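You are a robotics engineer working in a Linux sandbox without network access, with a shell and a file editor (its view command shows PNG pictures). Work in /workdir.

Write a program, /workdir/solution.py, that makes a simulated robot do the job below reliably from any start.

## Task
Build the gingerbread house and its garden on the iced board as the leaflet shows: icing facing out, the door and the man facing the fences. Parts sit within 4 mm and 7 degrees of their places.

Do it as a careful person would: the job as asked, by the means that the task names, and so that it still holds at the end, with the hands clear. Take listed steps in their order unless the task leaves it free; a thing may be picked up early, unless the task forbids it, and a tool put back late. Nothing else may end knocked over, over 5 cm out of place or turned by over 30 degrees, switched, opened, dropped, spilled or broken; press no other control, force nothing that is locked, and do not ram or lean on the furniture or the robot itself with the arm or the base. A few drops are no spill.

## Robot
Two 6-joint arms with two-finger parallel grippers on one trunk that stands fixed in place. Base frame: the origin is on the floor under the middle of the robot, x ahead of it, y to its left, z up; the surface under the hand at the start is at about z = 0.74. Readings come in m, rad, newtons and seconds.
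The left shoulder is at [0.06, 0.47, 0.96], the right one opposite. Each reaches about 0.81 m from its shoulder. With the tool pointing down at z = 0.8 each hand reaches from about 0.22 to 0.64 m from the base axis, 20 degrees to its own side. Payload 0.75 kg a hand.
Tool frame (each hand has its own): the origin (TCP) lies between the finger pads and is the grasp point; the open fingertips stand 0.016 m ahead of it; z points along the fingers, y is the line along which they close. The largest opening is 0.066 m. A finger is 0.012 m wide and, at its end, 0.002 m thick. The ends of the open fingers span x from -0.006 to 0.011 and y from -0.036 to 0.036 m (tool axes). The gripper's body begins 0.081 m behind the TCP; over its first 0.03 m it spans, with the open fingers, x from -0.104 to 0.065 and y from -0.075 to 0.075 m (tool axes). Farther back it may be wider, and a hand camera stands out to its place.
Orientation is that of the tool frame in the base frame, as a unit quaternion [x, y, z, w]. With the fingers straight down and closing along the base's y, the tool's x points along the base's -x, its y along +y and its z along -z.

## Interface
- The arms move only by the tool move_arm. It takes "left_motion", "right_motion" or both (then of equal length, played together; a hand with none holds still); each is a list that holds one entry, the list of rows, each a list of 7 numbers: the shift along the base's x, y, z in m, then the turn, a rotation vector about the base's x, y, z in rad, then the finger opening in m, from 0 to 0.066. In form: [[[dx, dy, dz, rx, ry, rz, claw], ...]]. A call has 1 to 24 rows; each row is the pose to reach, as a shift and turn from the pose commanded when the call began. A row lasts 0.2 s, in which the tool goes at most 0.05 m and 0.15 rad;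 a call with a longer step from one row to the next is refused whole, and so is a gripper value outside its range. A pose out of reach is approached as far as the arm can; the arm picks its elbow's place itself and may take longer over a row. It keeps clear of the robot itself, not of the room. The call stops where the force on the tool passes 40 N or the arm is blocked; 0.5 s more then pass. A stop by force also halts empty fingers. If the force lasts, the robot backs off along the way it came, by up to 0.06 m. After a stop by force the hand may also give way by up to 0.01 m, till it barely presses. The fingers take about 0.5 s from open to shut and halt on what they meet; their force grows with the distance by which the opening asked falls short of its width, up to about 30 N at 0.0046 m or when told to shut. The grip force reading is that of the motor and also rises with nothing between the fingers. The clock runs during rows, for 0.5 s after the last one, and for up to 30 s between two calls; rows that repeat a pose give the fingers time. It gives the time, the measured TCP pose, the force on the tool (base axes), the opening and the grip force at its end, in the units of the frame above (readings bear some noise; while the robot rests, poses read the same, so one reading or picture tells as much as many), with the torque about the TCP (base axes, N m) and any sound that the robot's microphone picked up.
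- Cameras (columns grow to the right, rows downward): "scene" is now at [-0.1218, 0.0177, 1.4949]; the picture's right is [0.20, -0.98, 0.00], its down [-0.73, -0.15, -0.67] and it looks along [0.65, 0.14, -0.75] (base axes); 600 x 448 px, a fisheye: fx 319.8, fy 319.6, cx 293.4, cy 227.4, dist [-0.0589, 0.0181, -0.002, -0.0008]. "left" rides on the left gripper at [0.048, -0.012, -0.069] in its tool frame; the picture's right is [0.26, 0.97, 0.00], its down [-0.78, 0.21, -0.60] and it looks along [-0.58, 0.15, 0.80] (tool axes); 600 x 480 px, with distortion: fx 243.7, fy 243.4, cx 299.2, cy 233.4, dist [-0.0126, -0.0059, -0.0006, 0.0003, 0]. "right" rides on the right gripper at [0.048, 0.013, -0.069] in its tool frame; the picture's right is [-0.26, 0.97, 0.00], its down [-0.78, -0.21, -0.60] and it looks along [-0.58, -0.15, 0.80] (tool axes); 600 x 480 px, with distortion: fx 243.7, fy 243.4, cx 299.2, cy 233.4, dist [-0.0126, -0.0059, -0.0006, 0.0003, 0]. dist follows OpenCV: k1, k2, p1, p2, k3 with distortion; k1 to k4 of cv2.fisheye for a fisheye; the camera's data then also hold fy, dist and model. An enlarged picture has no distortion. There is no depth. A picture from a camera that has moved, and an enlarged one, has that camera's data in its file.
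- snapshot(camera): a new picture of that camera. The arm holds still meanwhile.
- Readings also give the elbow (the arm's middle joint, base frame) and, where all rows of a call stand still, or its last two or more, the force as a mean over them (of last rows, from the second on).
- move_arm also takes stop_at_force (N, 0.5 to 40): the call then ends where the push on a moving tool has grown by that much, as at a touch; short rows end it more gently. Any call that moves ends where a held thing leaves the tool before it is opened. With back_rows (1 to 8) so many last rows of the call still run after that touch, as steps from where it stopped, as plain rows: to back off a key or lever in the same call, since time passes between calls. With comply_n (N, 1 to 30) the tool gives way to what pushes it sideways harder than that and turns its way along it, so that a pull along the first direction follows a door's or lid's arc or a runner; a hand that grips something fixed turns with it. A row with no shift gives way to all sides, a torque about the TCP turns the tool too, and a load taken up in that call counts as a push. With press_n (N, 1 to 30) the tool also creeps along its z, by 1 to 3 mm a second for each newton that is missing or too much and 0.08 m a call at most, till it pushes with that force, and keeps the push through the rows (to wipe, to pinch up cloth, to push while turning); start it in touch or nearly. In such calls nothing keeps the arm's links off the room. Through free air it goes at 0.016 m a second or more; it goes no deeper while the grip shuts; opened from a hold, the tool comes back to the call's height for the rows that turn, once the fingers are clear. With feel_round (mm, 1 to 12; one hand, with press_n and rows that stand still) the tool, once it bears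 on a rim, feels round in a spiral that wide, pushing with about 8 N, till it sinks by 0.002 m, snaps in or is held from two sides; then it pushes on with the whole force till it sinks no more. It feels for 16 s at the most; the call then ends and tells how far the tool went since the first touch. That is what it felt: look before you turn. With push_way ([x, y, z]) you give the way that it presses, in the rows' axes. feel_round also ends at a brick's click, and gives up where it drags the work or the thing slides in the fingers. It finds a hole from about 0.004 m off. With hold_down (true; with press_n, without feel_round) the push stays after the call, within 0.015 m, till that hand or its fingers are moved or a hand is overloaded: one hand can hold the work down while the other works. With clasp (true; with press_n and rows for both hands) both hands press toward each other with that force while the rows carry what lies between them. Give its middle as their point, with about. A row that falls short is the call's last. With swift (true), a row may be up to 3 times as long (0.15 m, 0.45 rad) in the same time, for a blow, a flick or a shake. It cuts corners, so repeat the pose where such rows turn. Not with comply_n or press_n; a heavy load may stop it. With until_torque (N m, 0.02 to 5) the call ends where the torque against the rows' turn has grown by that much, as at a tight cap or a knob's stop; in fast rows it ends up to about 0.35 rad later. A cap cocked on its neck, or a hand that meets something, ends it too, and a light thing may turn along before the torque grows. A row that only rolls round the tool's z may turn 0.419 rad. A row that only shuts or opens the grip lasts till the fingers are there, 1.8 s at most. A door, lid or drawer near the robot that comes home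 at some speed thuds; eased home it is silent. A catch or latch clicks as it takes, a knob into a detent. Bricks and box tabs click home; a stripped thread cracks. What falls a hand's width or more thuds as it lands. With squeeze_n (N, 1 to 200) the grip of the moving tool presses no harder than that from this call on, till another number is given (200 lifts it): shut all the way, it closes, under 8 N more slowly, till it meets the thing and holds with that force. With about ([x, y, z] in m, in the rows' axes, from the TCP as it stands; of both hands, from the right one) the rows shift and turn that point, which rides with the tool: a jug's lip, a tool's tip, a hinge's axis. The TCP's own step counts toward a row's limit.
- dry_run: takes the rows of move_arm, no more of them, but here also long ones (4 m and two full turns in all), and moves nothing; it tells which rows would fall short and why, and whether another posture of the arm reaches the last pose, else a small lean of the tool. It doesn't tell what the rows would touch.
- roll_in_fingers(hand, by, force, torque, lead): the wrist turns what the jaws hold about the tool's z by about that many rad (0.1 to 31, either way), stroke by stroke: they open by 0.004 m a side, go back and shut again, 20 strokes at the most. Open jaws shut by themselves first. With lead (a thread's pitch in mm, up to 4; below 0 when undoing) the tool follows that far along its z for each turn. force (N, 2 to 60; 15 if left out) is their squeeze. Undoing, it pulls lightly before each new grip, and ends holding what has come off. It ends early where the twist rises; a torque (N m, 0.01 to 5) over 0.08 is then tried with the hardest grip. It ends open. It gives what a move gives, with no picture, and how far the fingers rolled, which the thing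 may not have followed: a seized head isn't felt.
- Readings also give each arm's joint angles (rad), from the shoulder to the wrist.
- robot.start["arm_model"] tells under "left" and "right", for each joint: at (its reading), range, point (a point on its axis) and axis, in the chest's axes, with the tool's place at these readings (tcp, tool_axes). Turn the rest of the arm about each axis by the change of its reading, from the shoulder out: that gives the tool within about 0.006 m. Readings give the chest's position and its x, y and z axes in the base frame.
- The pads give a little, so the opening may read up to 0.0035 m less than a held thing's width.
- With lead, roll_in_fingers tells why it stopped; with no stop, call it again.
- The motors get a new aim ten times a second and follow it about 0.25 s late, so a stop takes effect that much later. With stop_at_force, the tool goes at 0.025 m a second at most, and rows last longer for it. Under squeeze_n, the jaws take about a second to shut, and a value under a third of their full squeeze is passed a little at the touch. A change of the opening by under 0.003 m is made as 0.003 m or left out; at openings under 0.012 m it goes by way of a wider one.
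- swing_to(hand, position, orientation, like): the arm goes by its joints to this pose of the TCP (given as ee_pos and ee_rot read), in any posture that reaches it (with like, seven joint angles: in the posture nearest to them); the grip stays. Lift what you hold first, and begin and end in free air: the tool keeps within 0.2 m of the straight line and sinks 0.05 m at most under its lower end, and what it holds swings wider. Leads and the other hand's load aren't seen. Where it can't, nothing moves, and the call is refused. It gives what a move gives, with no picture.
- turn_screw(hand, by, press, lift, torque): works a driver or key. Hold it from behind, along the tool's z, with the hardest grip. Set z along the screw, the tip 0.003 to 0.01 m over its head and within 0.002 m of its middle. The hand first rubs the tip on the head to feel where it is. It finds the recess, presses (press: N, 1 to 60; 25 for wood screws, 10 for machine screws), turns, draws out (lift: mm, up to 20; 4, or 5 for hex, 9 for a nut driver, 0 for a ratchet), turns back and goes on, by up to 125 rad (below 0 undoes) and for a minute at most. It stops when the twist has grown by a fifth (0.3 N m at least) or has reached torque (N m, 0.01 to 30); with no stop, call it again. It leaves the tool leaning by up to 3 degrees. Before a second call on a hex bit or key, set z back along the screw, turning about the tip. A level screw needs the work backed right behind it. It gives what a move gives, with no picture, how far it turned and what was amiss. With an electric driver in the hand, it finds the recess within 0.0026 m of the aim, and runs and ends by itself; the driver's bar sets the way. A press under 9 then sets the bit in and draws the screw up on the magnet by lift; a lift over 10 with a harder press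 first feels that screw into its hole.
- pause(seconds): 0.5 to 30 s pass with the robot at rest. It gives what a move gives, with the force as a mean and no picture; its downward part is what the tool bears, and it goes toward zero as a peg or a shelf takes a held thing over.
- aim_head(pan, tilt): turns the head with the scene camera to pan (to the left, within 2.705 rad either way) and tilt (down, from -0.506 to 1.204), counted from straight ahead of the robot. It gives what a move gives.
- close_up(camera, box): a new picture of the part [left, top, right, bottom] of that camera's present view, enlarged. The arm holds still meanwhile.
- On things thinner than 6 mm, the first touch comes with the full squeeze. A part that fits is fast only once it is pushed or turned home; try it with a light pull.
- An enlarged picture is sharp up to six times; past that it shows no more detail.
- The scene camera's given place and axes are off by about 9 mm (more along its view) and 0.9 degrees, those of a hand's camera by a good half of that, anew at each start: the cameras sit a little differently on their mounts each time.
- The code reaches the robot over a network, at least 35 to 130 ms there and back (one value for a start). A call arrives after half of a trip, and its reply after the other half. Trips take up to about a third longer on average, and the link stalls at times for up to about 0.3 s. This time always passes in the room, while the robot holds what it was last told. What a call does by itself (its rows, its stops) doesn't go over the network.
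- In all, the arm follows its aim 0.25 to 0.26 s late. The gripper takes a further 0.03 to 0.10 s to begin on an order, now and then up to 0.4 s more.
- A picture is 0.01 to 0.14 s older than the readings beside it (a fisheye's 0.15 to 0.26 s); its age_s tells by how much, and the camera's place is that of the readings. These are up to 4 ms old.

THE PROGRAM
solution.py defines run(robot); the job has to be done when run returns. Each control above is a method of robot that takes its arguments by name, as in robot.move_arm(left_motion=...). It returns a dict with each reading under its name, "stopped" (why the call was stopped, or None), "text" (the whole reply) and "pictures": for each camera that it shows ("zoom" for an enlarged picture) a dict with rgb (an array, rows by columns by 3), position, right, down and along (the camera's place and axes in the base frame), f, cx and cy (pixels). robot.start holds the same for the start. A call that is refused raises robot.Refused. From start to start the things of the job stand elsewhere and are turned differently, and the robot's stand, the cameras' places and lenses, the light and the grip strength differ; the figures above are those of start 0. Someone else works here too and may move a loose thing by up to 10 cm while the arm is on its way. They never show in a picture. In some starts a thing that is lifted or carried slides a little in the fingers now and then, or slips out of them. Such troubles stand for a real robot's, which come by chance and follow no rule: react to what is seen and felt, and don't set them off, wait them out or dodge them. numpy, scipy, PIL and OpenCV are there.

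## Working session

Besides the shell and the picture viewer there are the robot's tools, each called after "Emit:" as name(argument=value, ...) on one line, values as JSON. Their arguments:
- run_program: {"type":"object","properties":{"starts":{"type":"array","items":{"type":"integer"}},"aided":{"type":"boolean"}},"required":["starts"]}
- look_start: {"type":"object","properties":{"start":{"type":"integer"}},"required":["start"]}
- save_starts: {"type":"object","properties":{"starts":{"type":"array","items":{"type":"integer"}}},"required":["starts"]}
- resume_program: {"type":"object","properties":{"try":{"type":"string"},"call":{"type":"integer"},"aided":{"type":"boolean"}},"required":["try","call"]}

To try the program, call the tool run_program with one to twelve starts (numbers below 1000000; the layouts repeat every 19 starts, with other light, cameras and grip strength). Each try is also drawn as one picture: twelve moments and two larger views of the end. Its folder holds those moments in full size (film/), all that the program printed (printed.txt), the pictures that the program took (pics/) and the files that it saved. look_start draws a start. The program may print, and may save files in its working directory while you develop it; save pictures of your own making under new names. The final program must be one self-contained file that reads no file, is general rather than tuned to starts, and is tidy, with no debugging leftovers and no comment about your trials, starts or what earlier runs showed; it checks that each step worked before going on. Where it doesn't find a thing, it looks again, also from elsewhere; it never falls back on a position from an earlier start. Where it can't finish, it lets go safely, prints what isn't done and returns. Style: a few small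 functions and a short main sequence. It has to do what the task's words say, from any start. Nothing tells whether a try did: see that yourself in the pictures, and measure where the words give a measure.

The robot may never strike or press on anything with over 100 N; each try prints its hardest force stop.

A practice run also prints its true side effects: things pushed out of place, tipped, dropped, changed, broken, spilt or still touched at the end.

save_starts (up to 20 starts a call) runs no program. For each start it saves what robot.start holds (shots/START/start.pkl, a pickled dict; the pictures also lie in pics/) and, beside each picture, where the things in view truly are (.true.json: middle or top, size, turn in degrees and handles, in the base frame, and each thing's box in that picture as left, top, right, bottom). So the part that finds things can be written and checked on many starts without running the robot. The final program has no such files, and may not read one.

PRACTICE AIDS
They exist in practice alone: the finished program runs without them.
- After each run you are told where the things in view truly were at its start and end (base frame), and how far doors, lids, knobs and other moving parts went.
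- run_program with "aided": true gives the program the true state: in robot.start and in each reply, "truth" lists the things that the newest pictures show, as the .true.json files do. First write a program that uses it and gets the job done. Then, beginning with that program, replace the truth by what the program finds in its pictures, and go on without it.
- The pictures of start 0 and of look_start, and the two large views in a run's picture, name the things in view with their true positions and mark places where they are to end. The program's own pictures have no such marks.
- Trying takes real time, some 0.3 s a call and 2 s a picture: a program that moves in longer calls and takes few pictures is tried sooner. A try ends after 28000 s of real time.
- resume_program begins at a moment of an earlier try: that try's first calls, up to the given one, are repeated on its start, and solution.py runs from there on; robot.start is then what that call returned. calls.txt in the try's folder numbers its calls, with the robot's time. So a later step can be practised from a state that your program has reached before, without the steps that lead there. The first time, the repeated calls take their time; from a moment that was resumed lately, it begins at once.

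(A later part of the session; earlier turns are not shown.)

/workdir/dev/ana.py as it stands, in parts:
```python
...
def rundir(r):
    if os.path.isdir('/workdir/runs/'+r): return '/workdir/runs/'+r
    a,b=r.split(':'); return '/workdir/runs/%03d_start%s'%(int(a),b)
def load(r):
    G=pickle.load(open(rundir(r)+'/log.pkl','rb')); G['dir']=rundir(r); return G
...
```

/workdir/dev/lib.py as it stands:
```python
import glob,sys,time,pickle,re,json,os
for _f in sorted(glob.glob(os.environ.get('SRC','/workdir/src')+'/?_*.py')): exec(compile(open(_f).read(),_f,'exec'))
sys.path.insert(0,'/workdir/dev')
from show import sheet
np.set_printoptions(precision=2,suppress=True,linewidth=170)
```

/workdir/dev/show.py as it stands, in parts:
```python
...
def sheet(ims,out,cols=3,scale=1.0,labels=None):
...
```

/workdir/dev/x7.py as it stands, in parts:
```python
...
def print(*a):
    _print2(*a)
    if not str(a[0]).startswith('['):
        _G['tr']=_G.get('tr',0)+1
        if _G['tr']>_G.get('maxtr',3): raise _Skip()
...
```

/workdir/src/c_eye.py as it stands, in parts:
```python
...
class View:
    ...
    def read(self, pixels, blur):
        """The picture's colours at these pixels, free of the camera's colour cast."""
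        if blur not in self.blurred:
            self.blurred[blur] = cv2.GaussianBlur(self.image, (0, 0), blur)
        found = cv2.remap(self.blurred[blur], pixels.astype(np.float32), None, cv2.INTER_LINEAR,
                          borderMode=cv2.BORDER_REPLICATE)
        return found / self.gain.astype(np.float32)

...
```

View /workdir/pics/m.png

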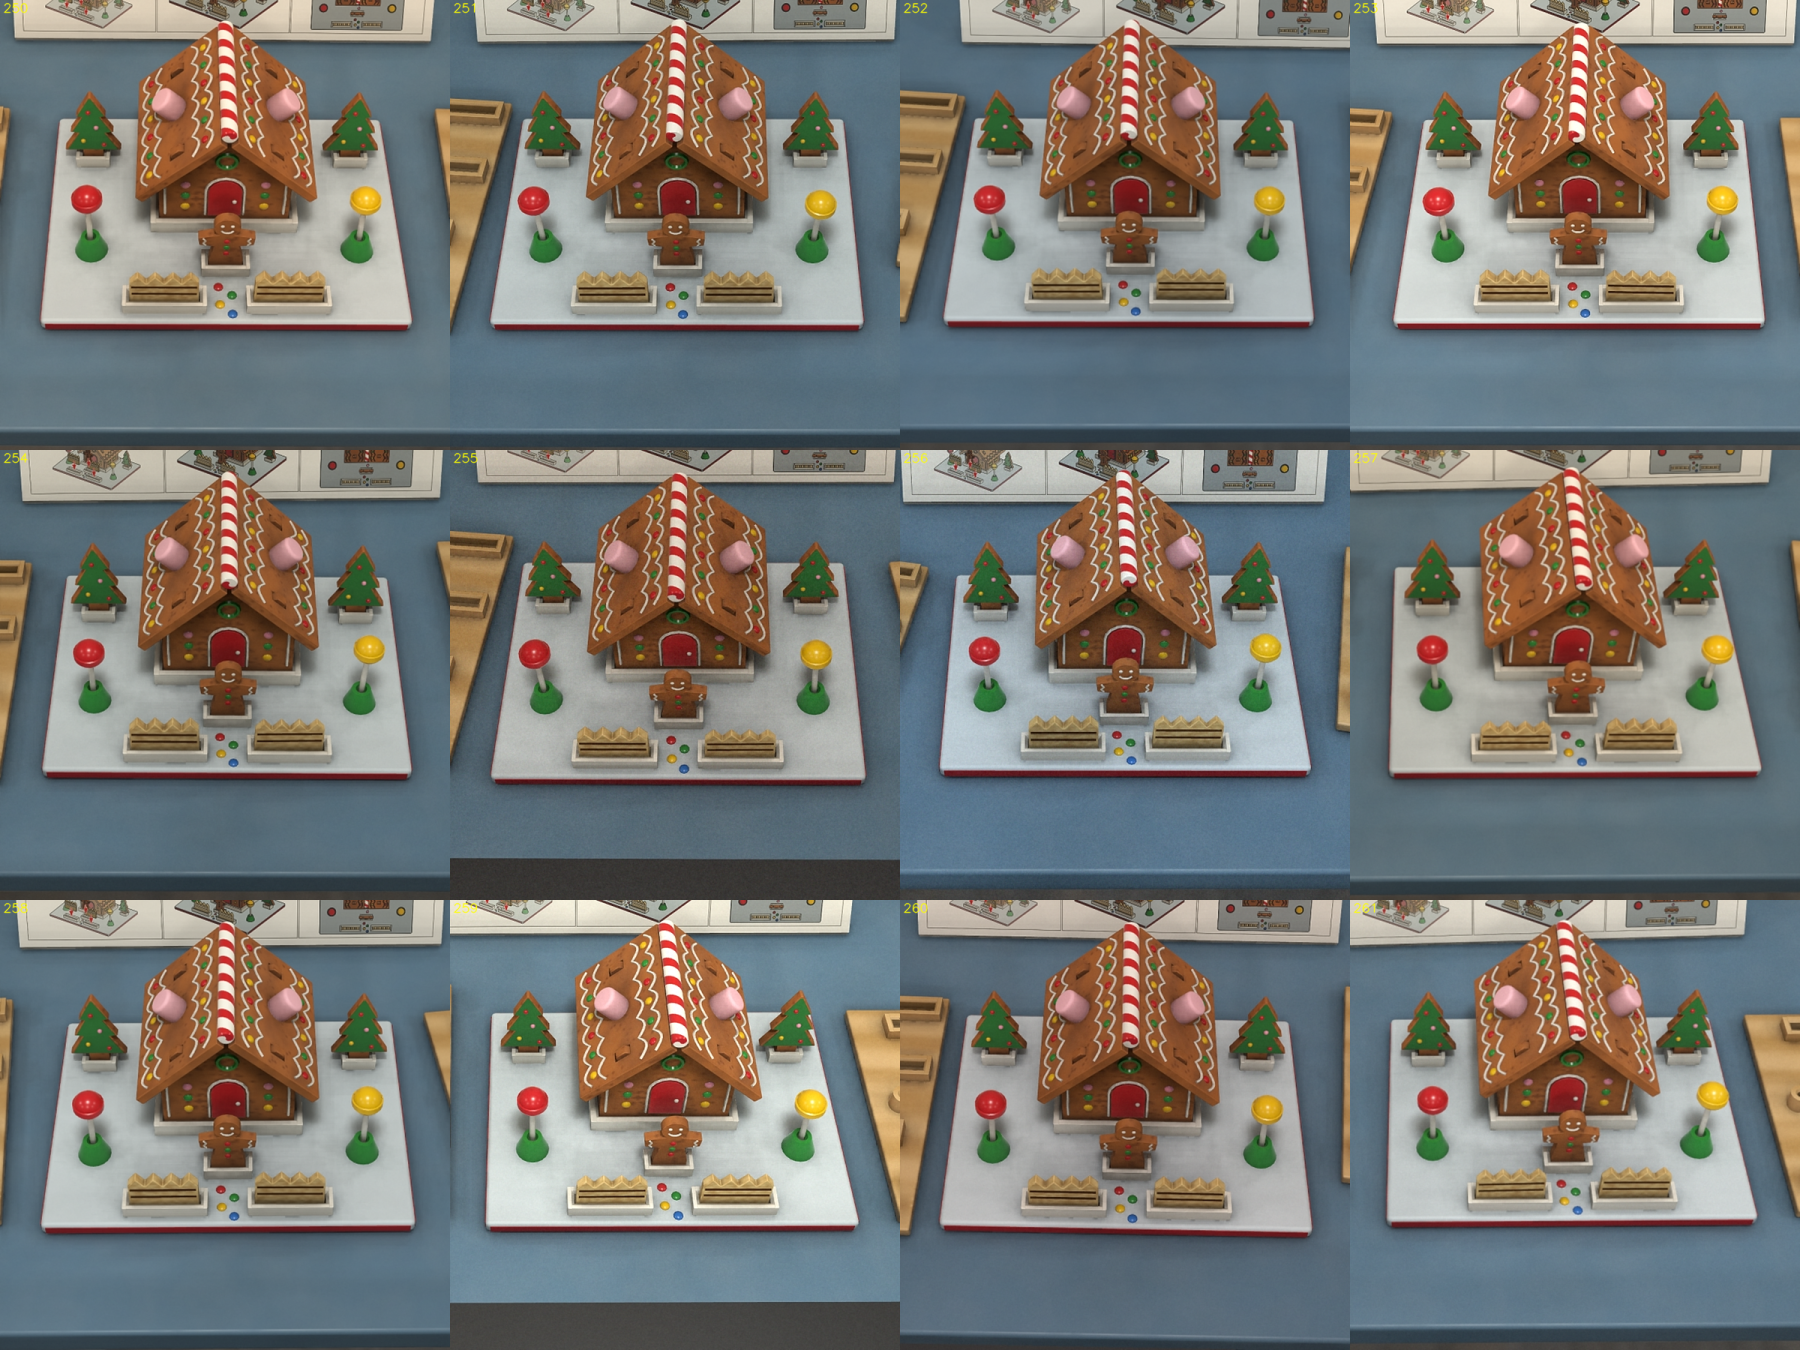

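```bash
cd /workdir/dev; timeout 100 python c1.py 28:256 4 0.65 598 616 676 695; cp ../pics/m.png ../pics/wall256.png; for s in 253 258; do echo == $s; grep -n -i "stop\|left the\|thud" ../runs/028_start$s/calls.txt | cut -c1-200 | head; done; sed -n 100,104p ../runs/028_start258/calls.txt | cut -c1-200
```

```text
== 253
== 258
100 284.1 s move_arm
101 289.4 s move_arm
102 289.5 s close_up
103 290.1 s close_up
104 293.0 s move_arm
```

View /workdir/pics/wall256.png

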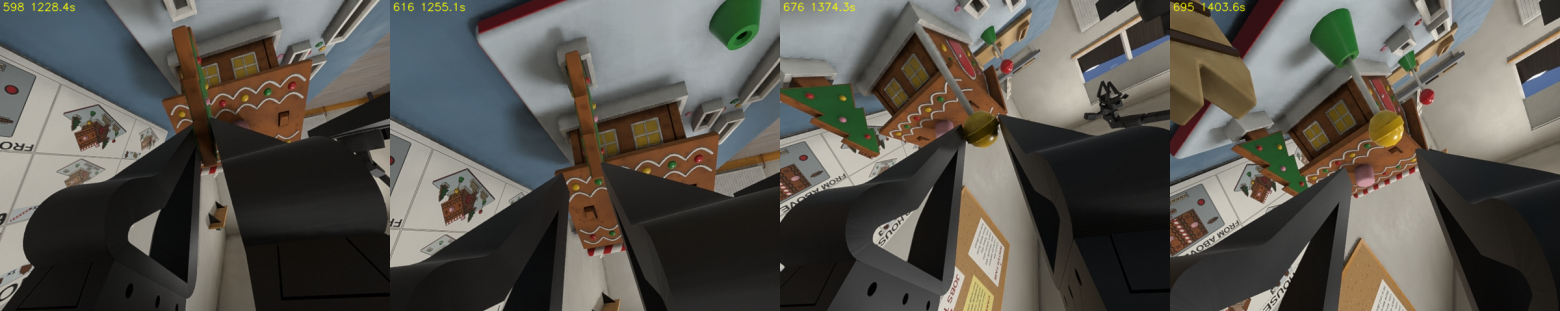

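```bash
cd /workdir/dev; cat > c8.py <<'E'
import sys
__name__='x'; exec(open('/workdir/dev/ana.py').read())
ims=[];lab=[]
for s,hi in (253,520),(258,480):
    d=rundir('28:%d'%s); calls=[l.split() for l in open(d+'/calls.txt')]
    fs=sorted((f for f in glob.glob(d+'/pics/*.png') if not os.path.basename(f).startswith('000')),key=lambda f:int(os.path.basename(f).split('_')[0]))
    ns=[int(c[0]) for c in calls if c[3] in('close_up','snapshot')]
    L=[(n,f) for n,f in zip(ns[::-1],fs[::-1]) if 70<n<hi and json.load(open(f[:-3]+'json'))['position'][2]>1.4][::-1]
    ims=[cv2.imread(f)[...,::-1].copy() for n,f in L]
    sheet(ims,'/workdir/pics/s%d.png'%s,11,0.26,[str(n) for n,f in L]); print(s,len(L))
E
timeout 200 python c8.py
```

```text
253 83
258 79
```

View /workdir/pics/s253.png

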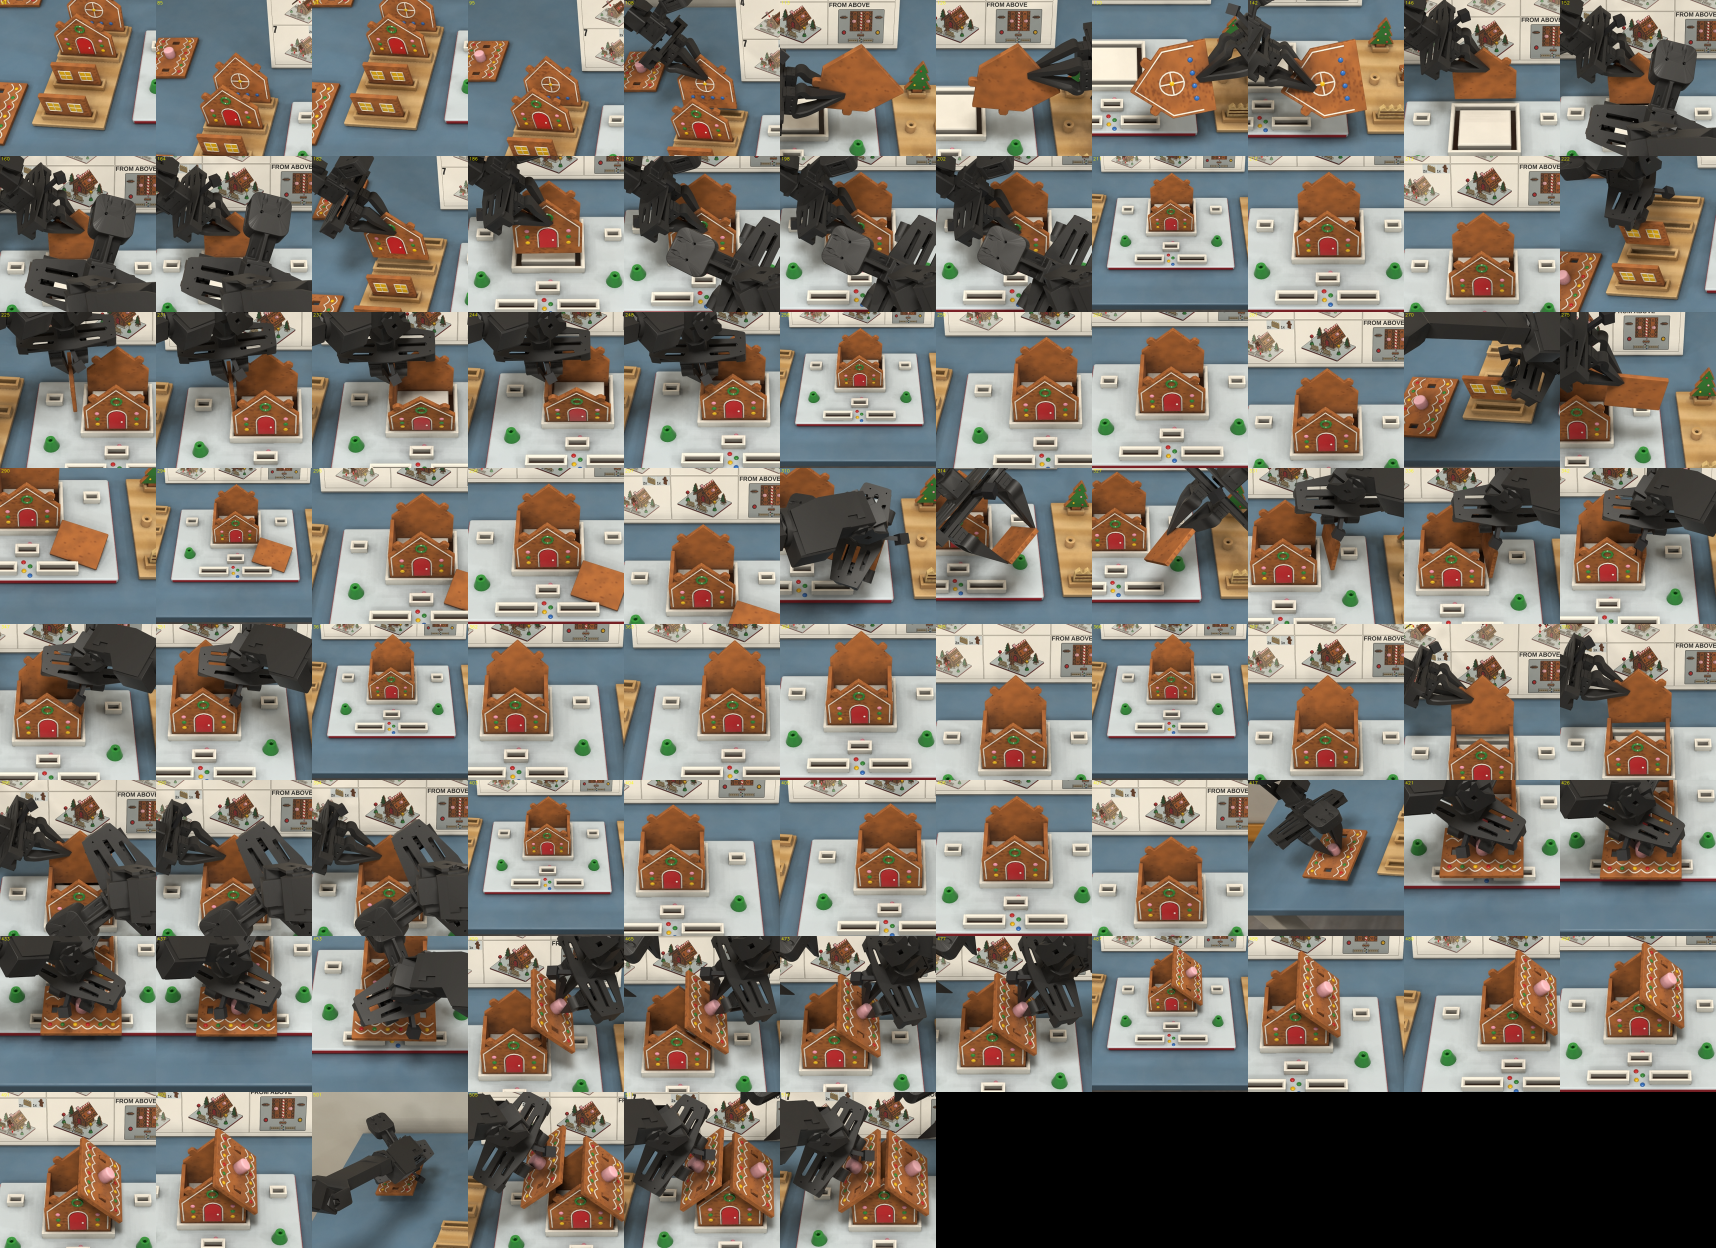

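View /workdir/pics/s258.png

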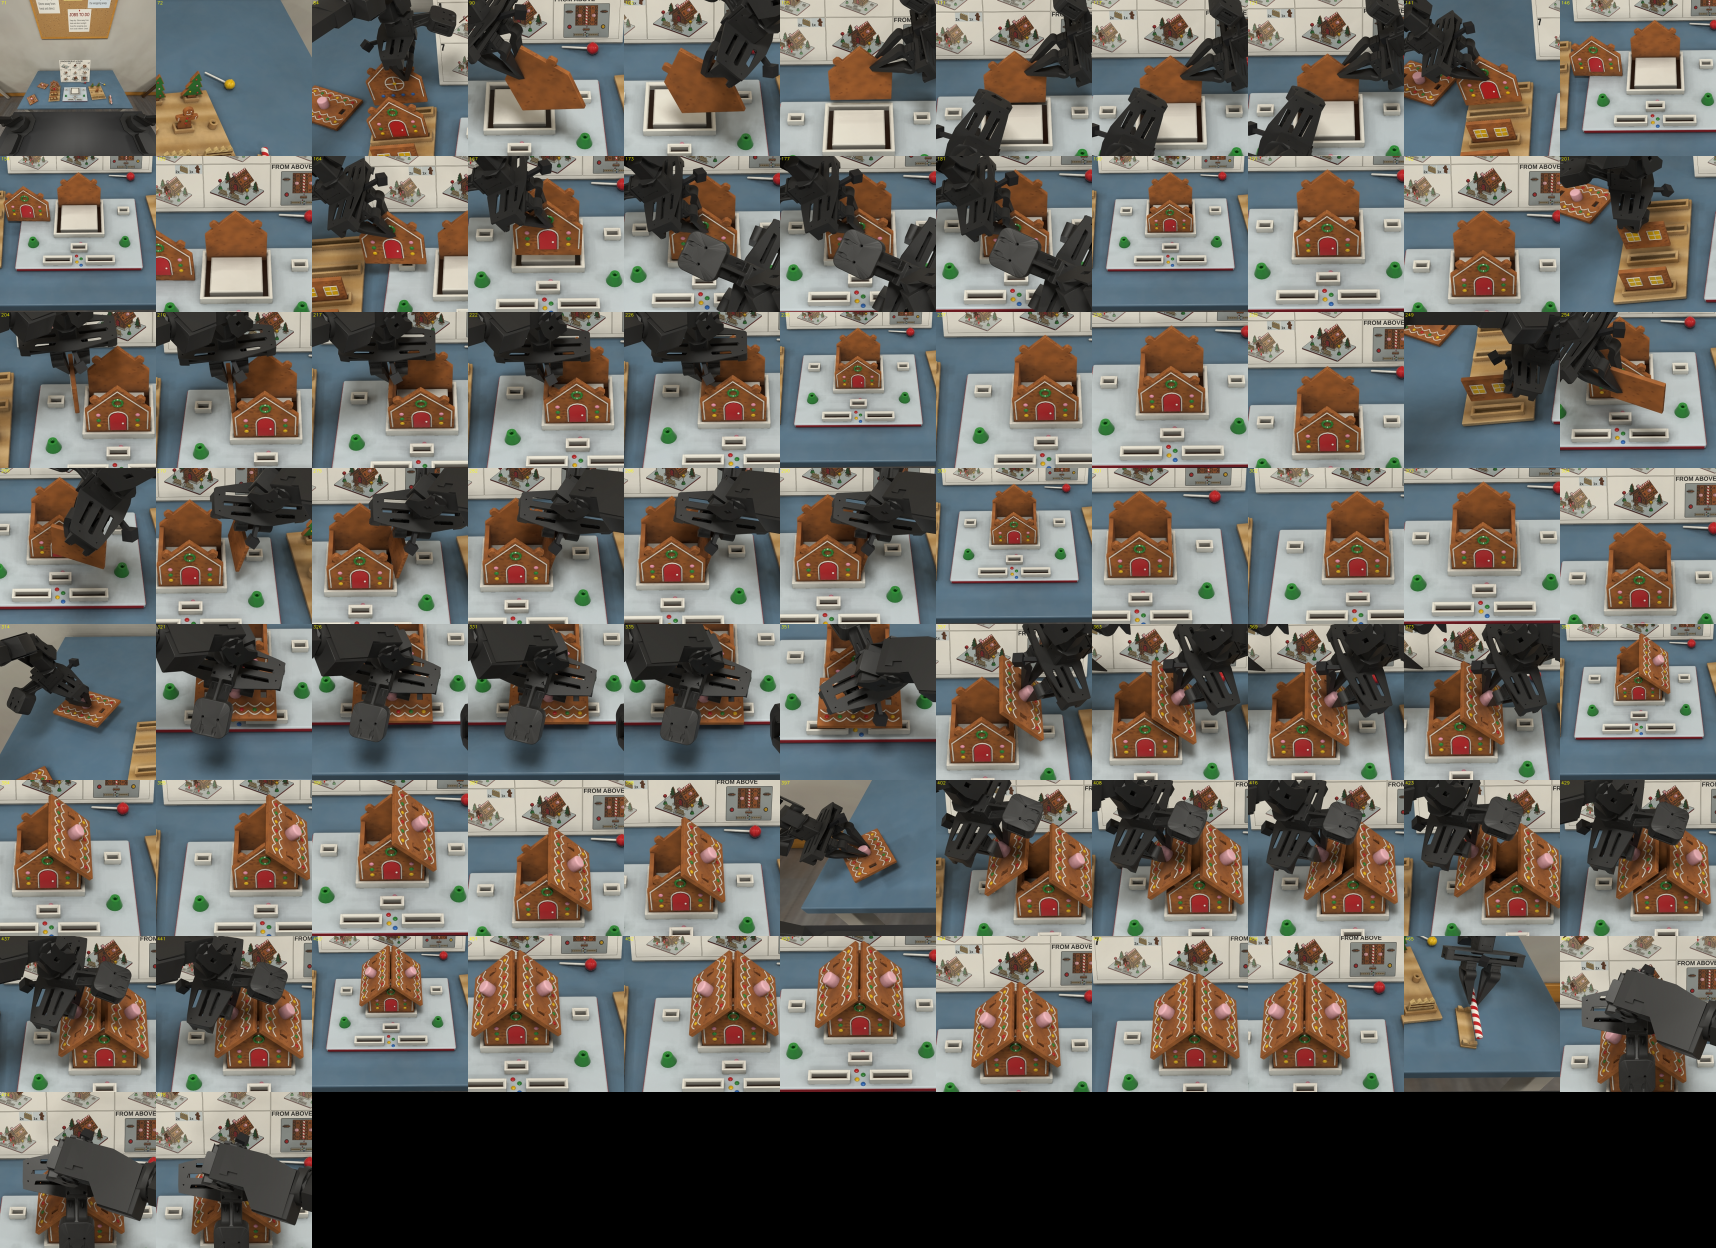

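```bash
cd /workdir; cmp solution.py runs/028_start261/solution.py && echo same; grep -n -i -E "truth|pickle|open\(|debug|todo|trial|layout|imwrite|start [0-9]" solution.py; grep -n "print(" solution.py; tail -7 solution.py
```

```text
same
2039:        print(error)
2098:                print(f'no grip gets the {part.kind.name} to its place')
2159:    print('Not done: ' + ', '.join(missing) if missing else 'All parts are in their places.')

def run(robot):
    world = World(robot)
    attempt(build, world)
    attempt(clear_hands, world)
    missing = [place.kind.name for place in PLACES if not is_filled(world, place)]
    print('Not done: ' + ', '.join(missing) if missing else 'All parts are in their places.')
```

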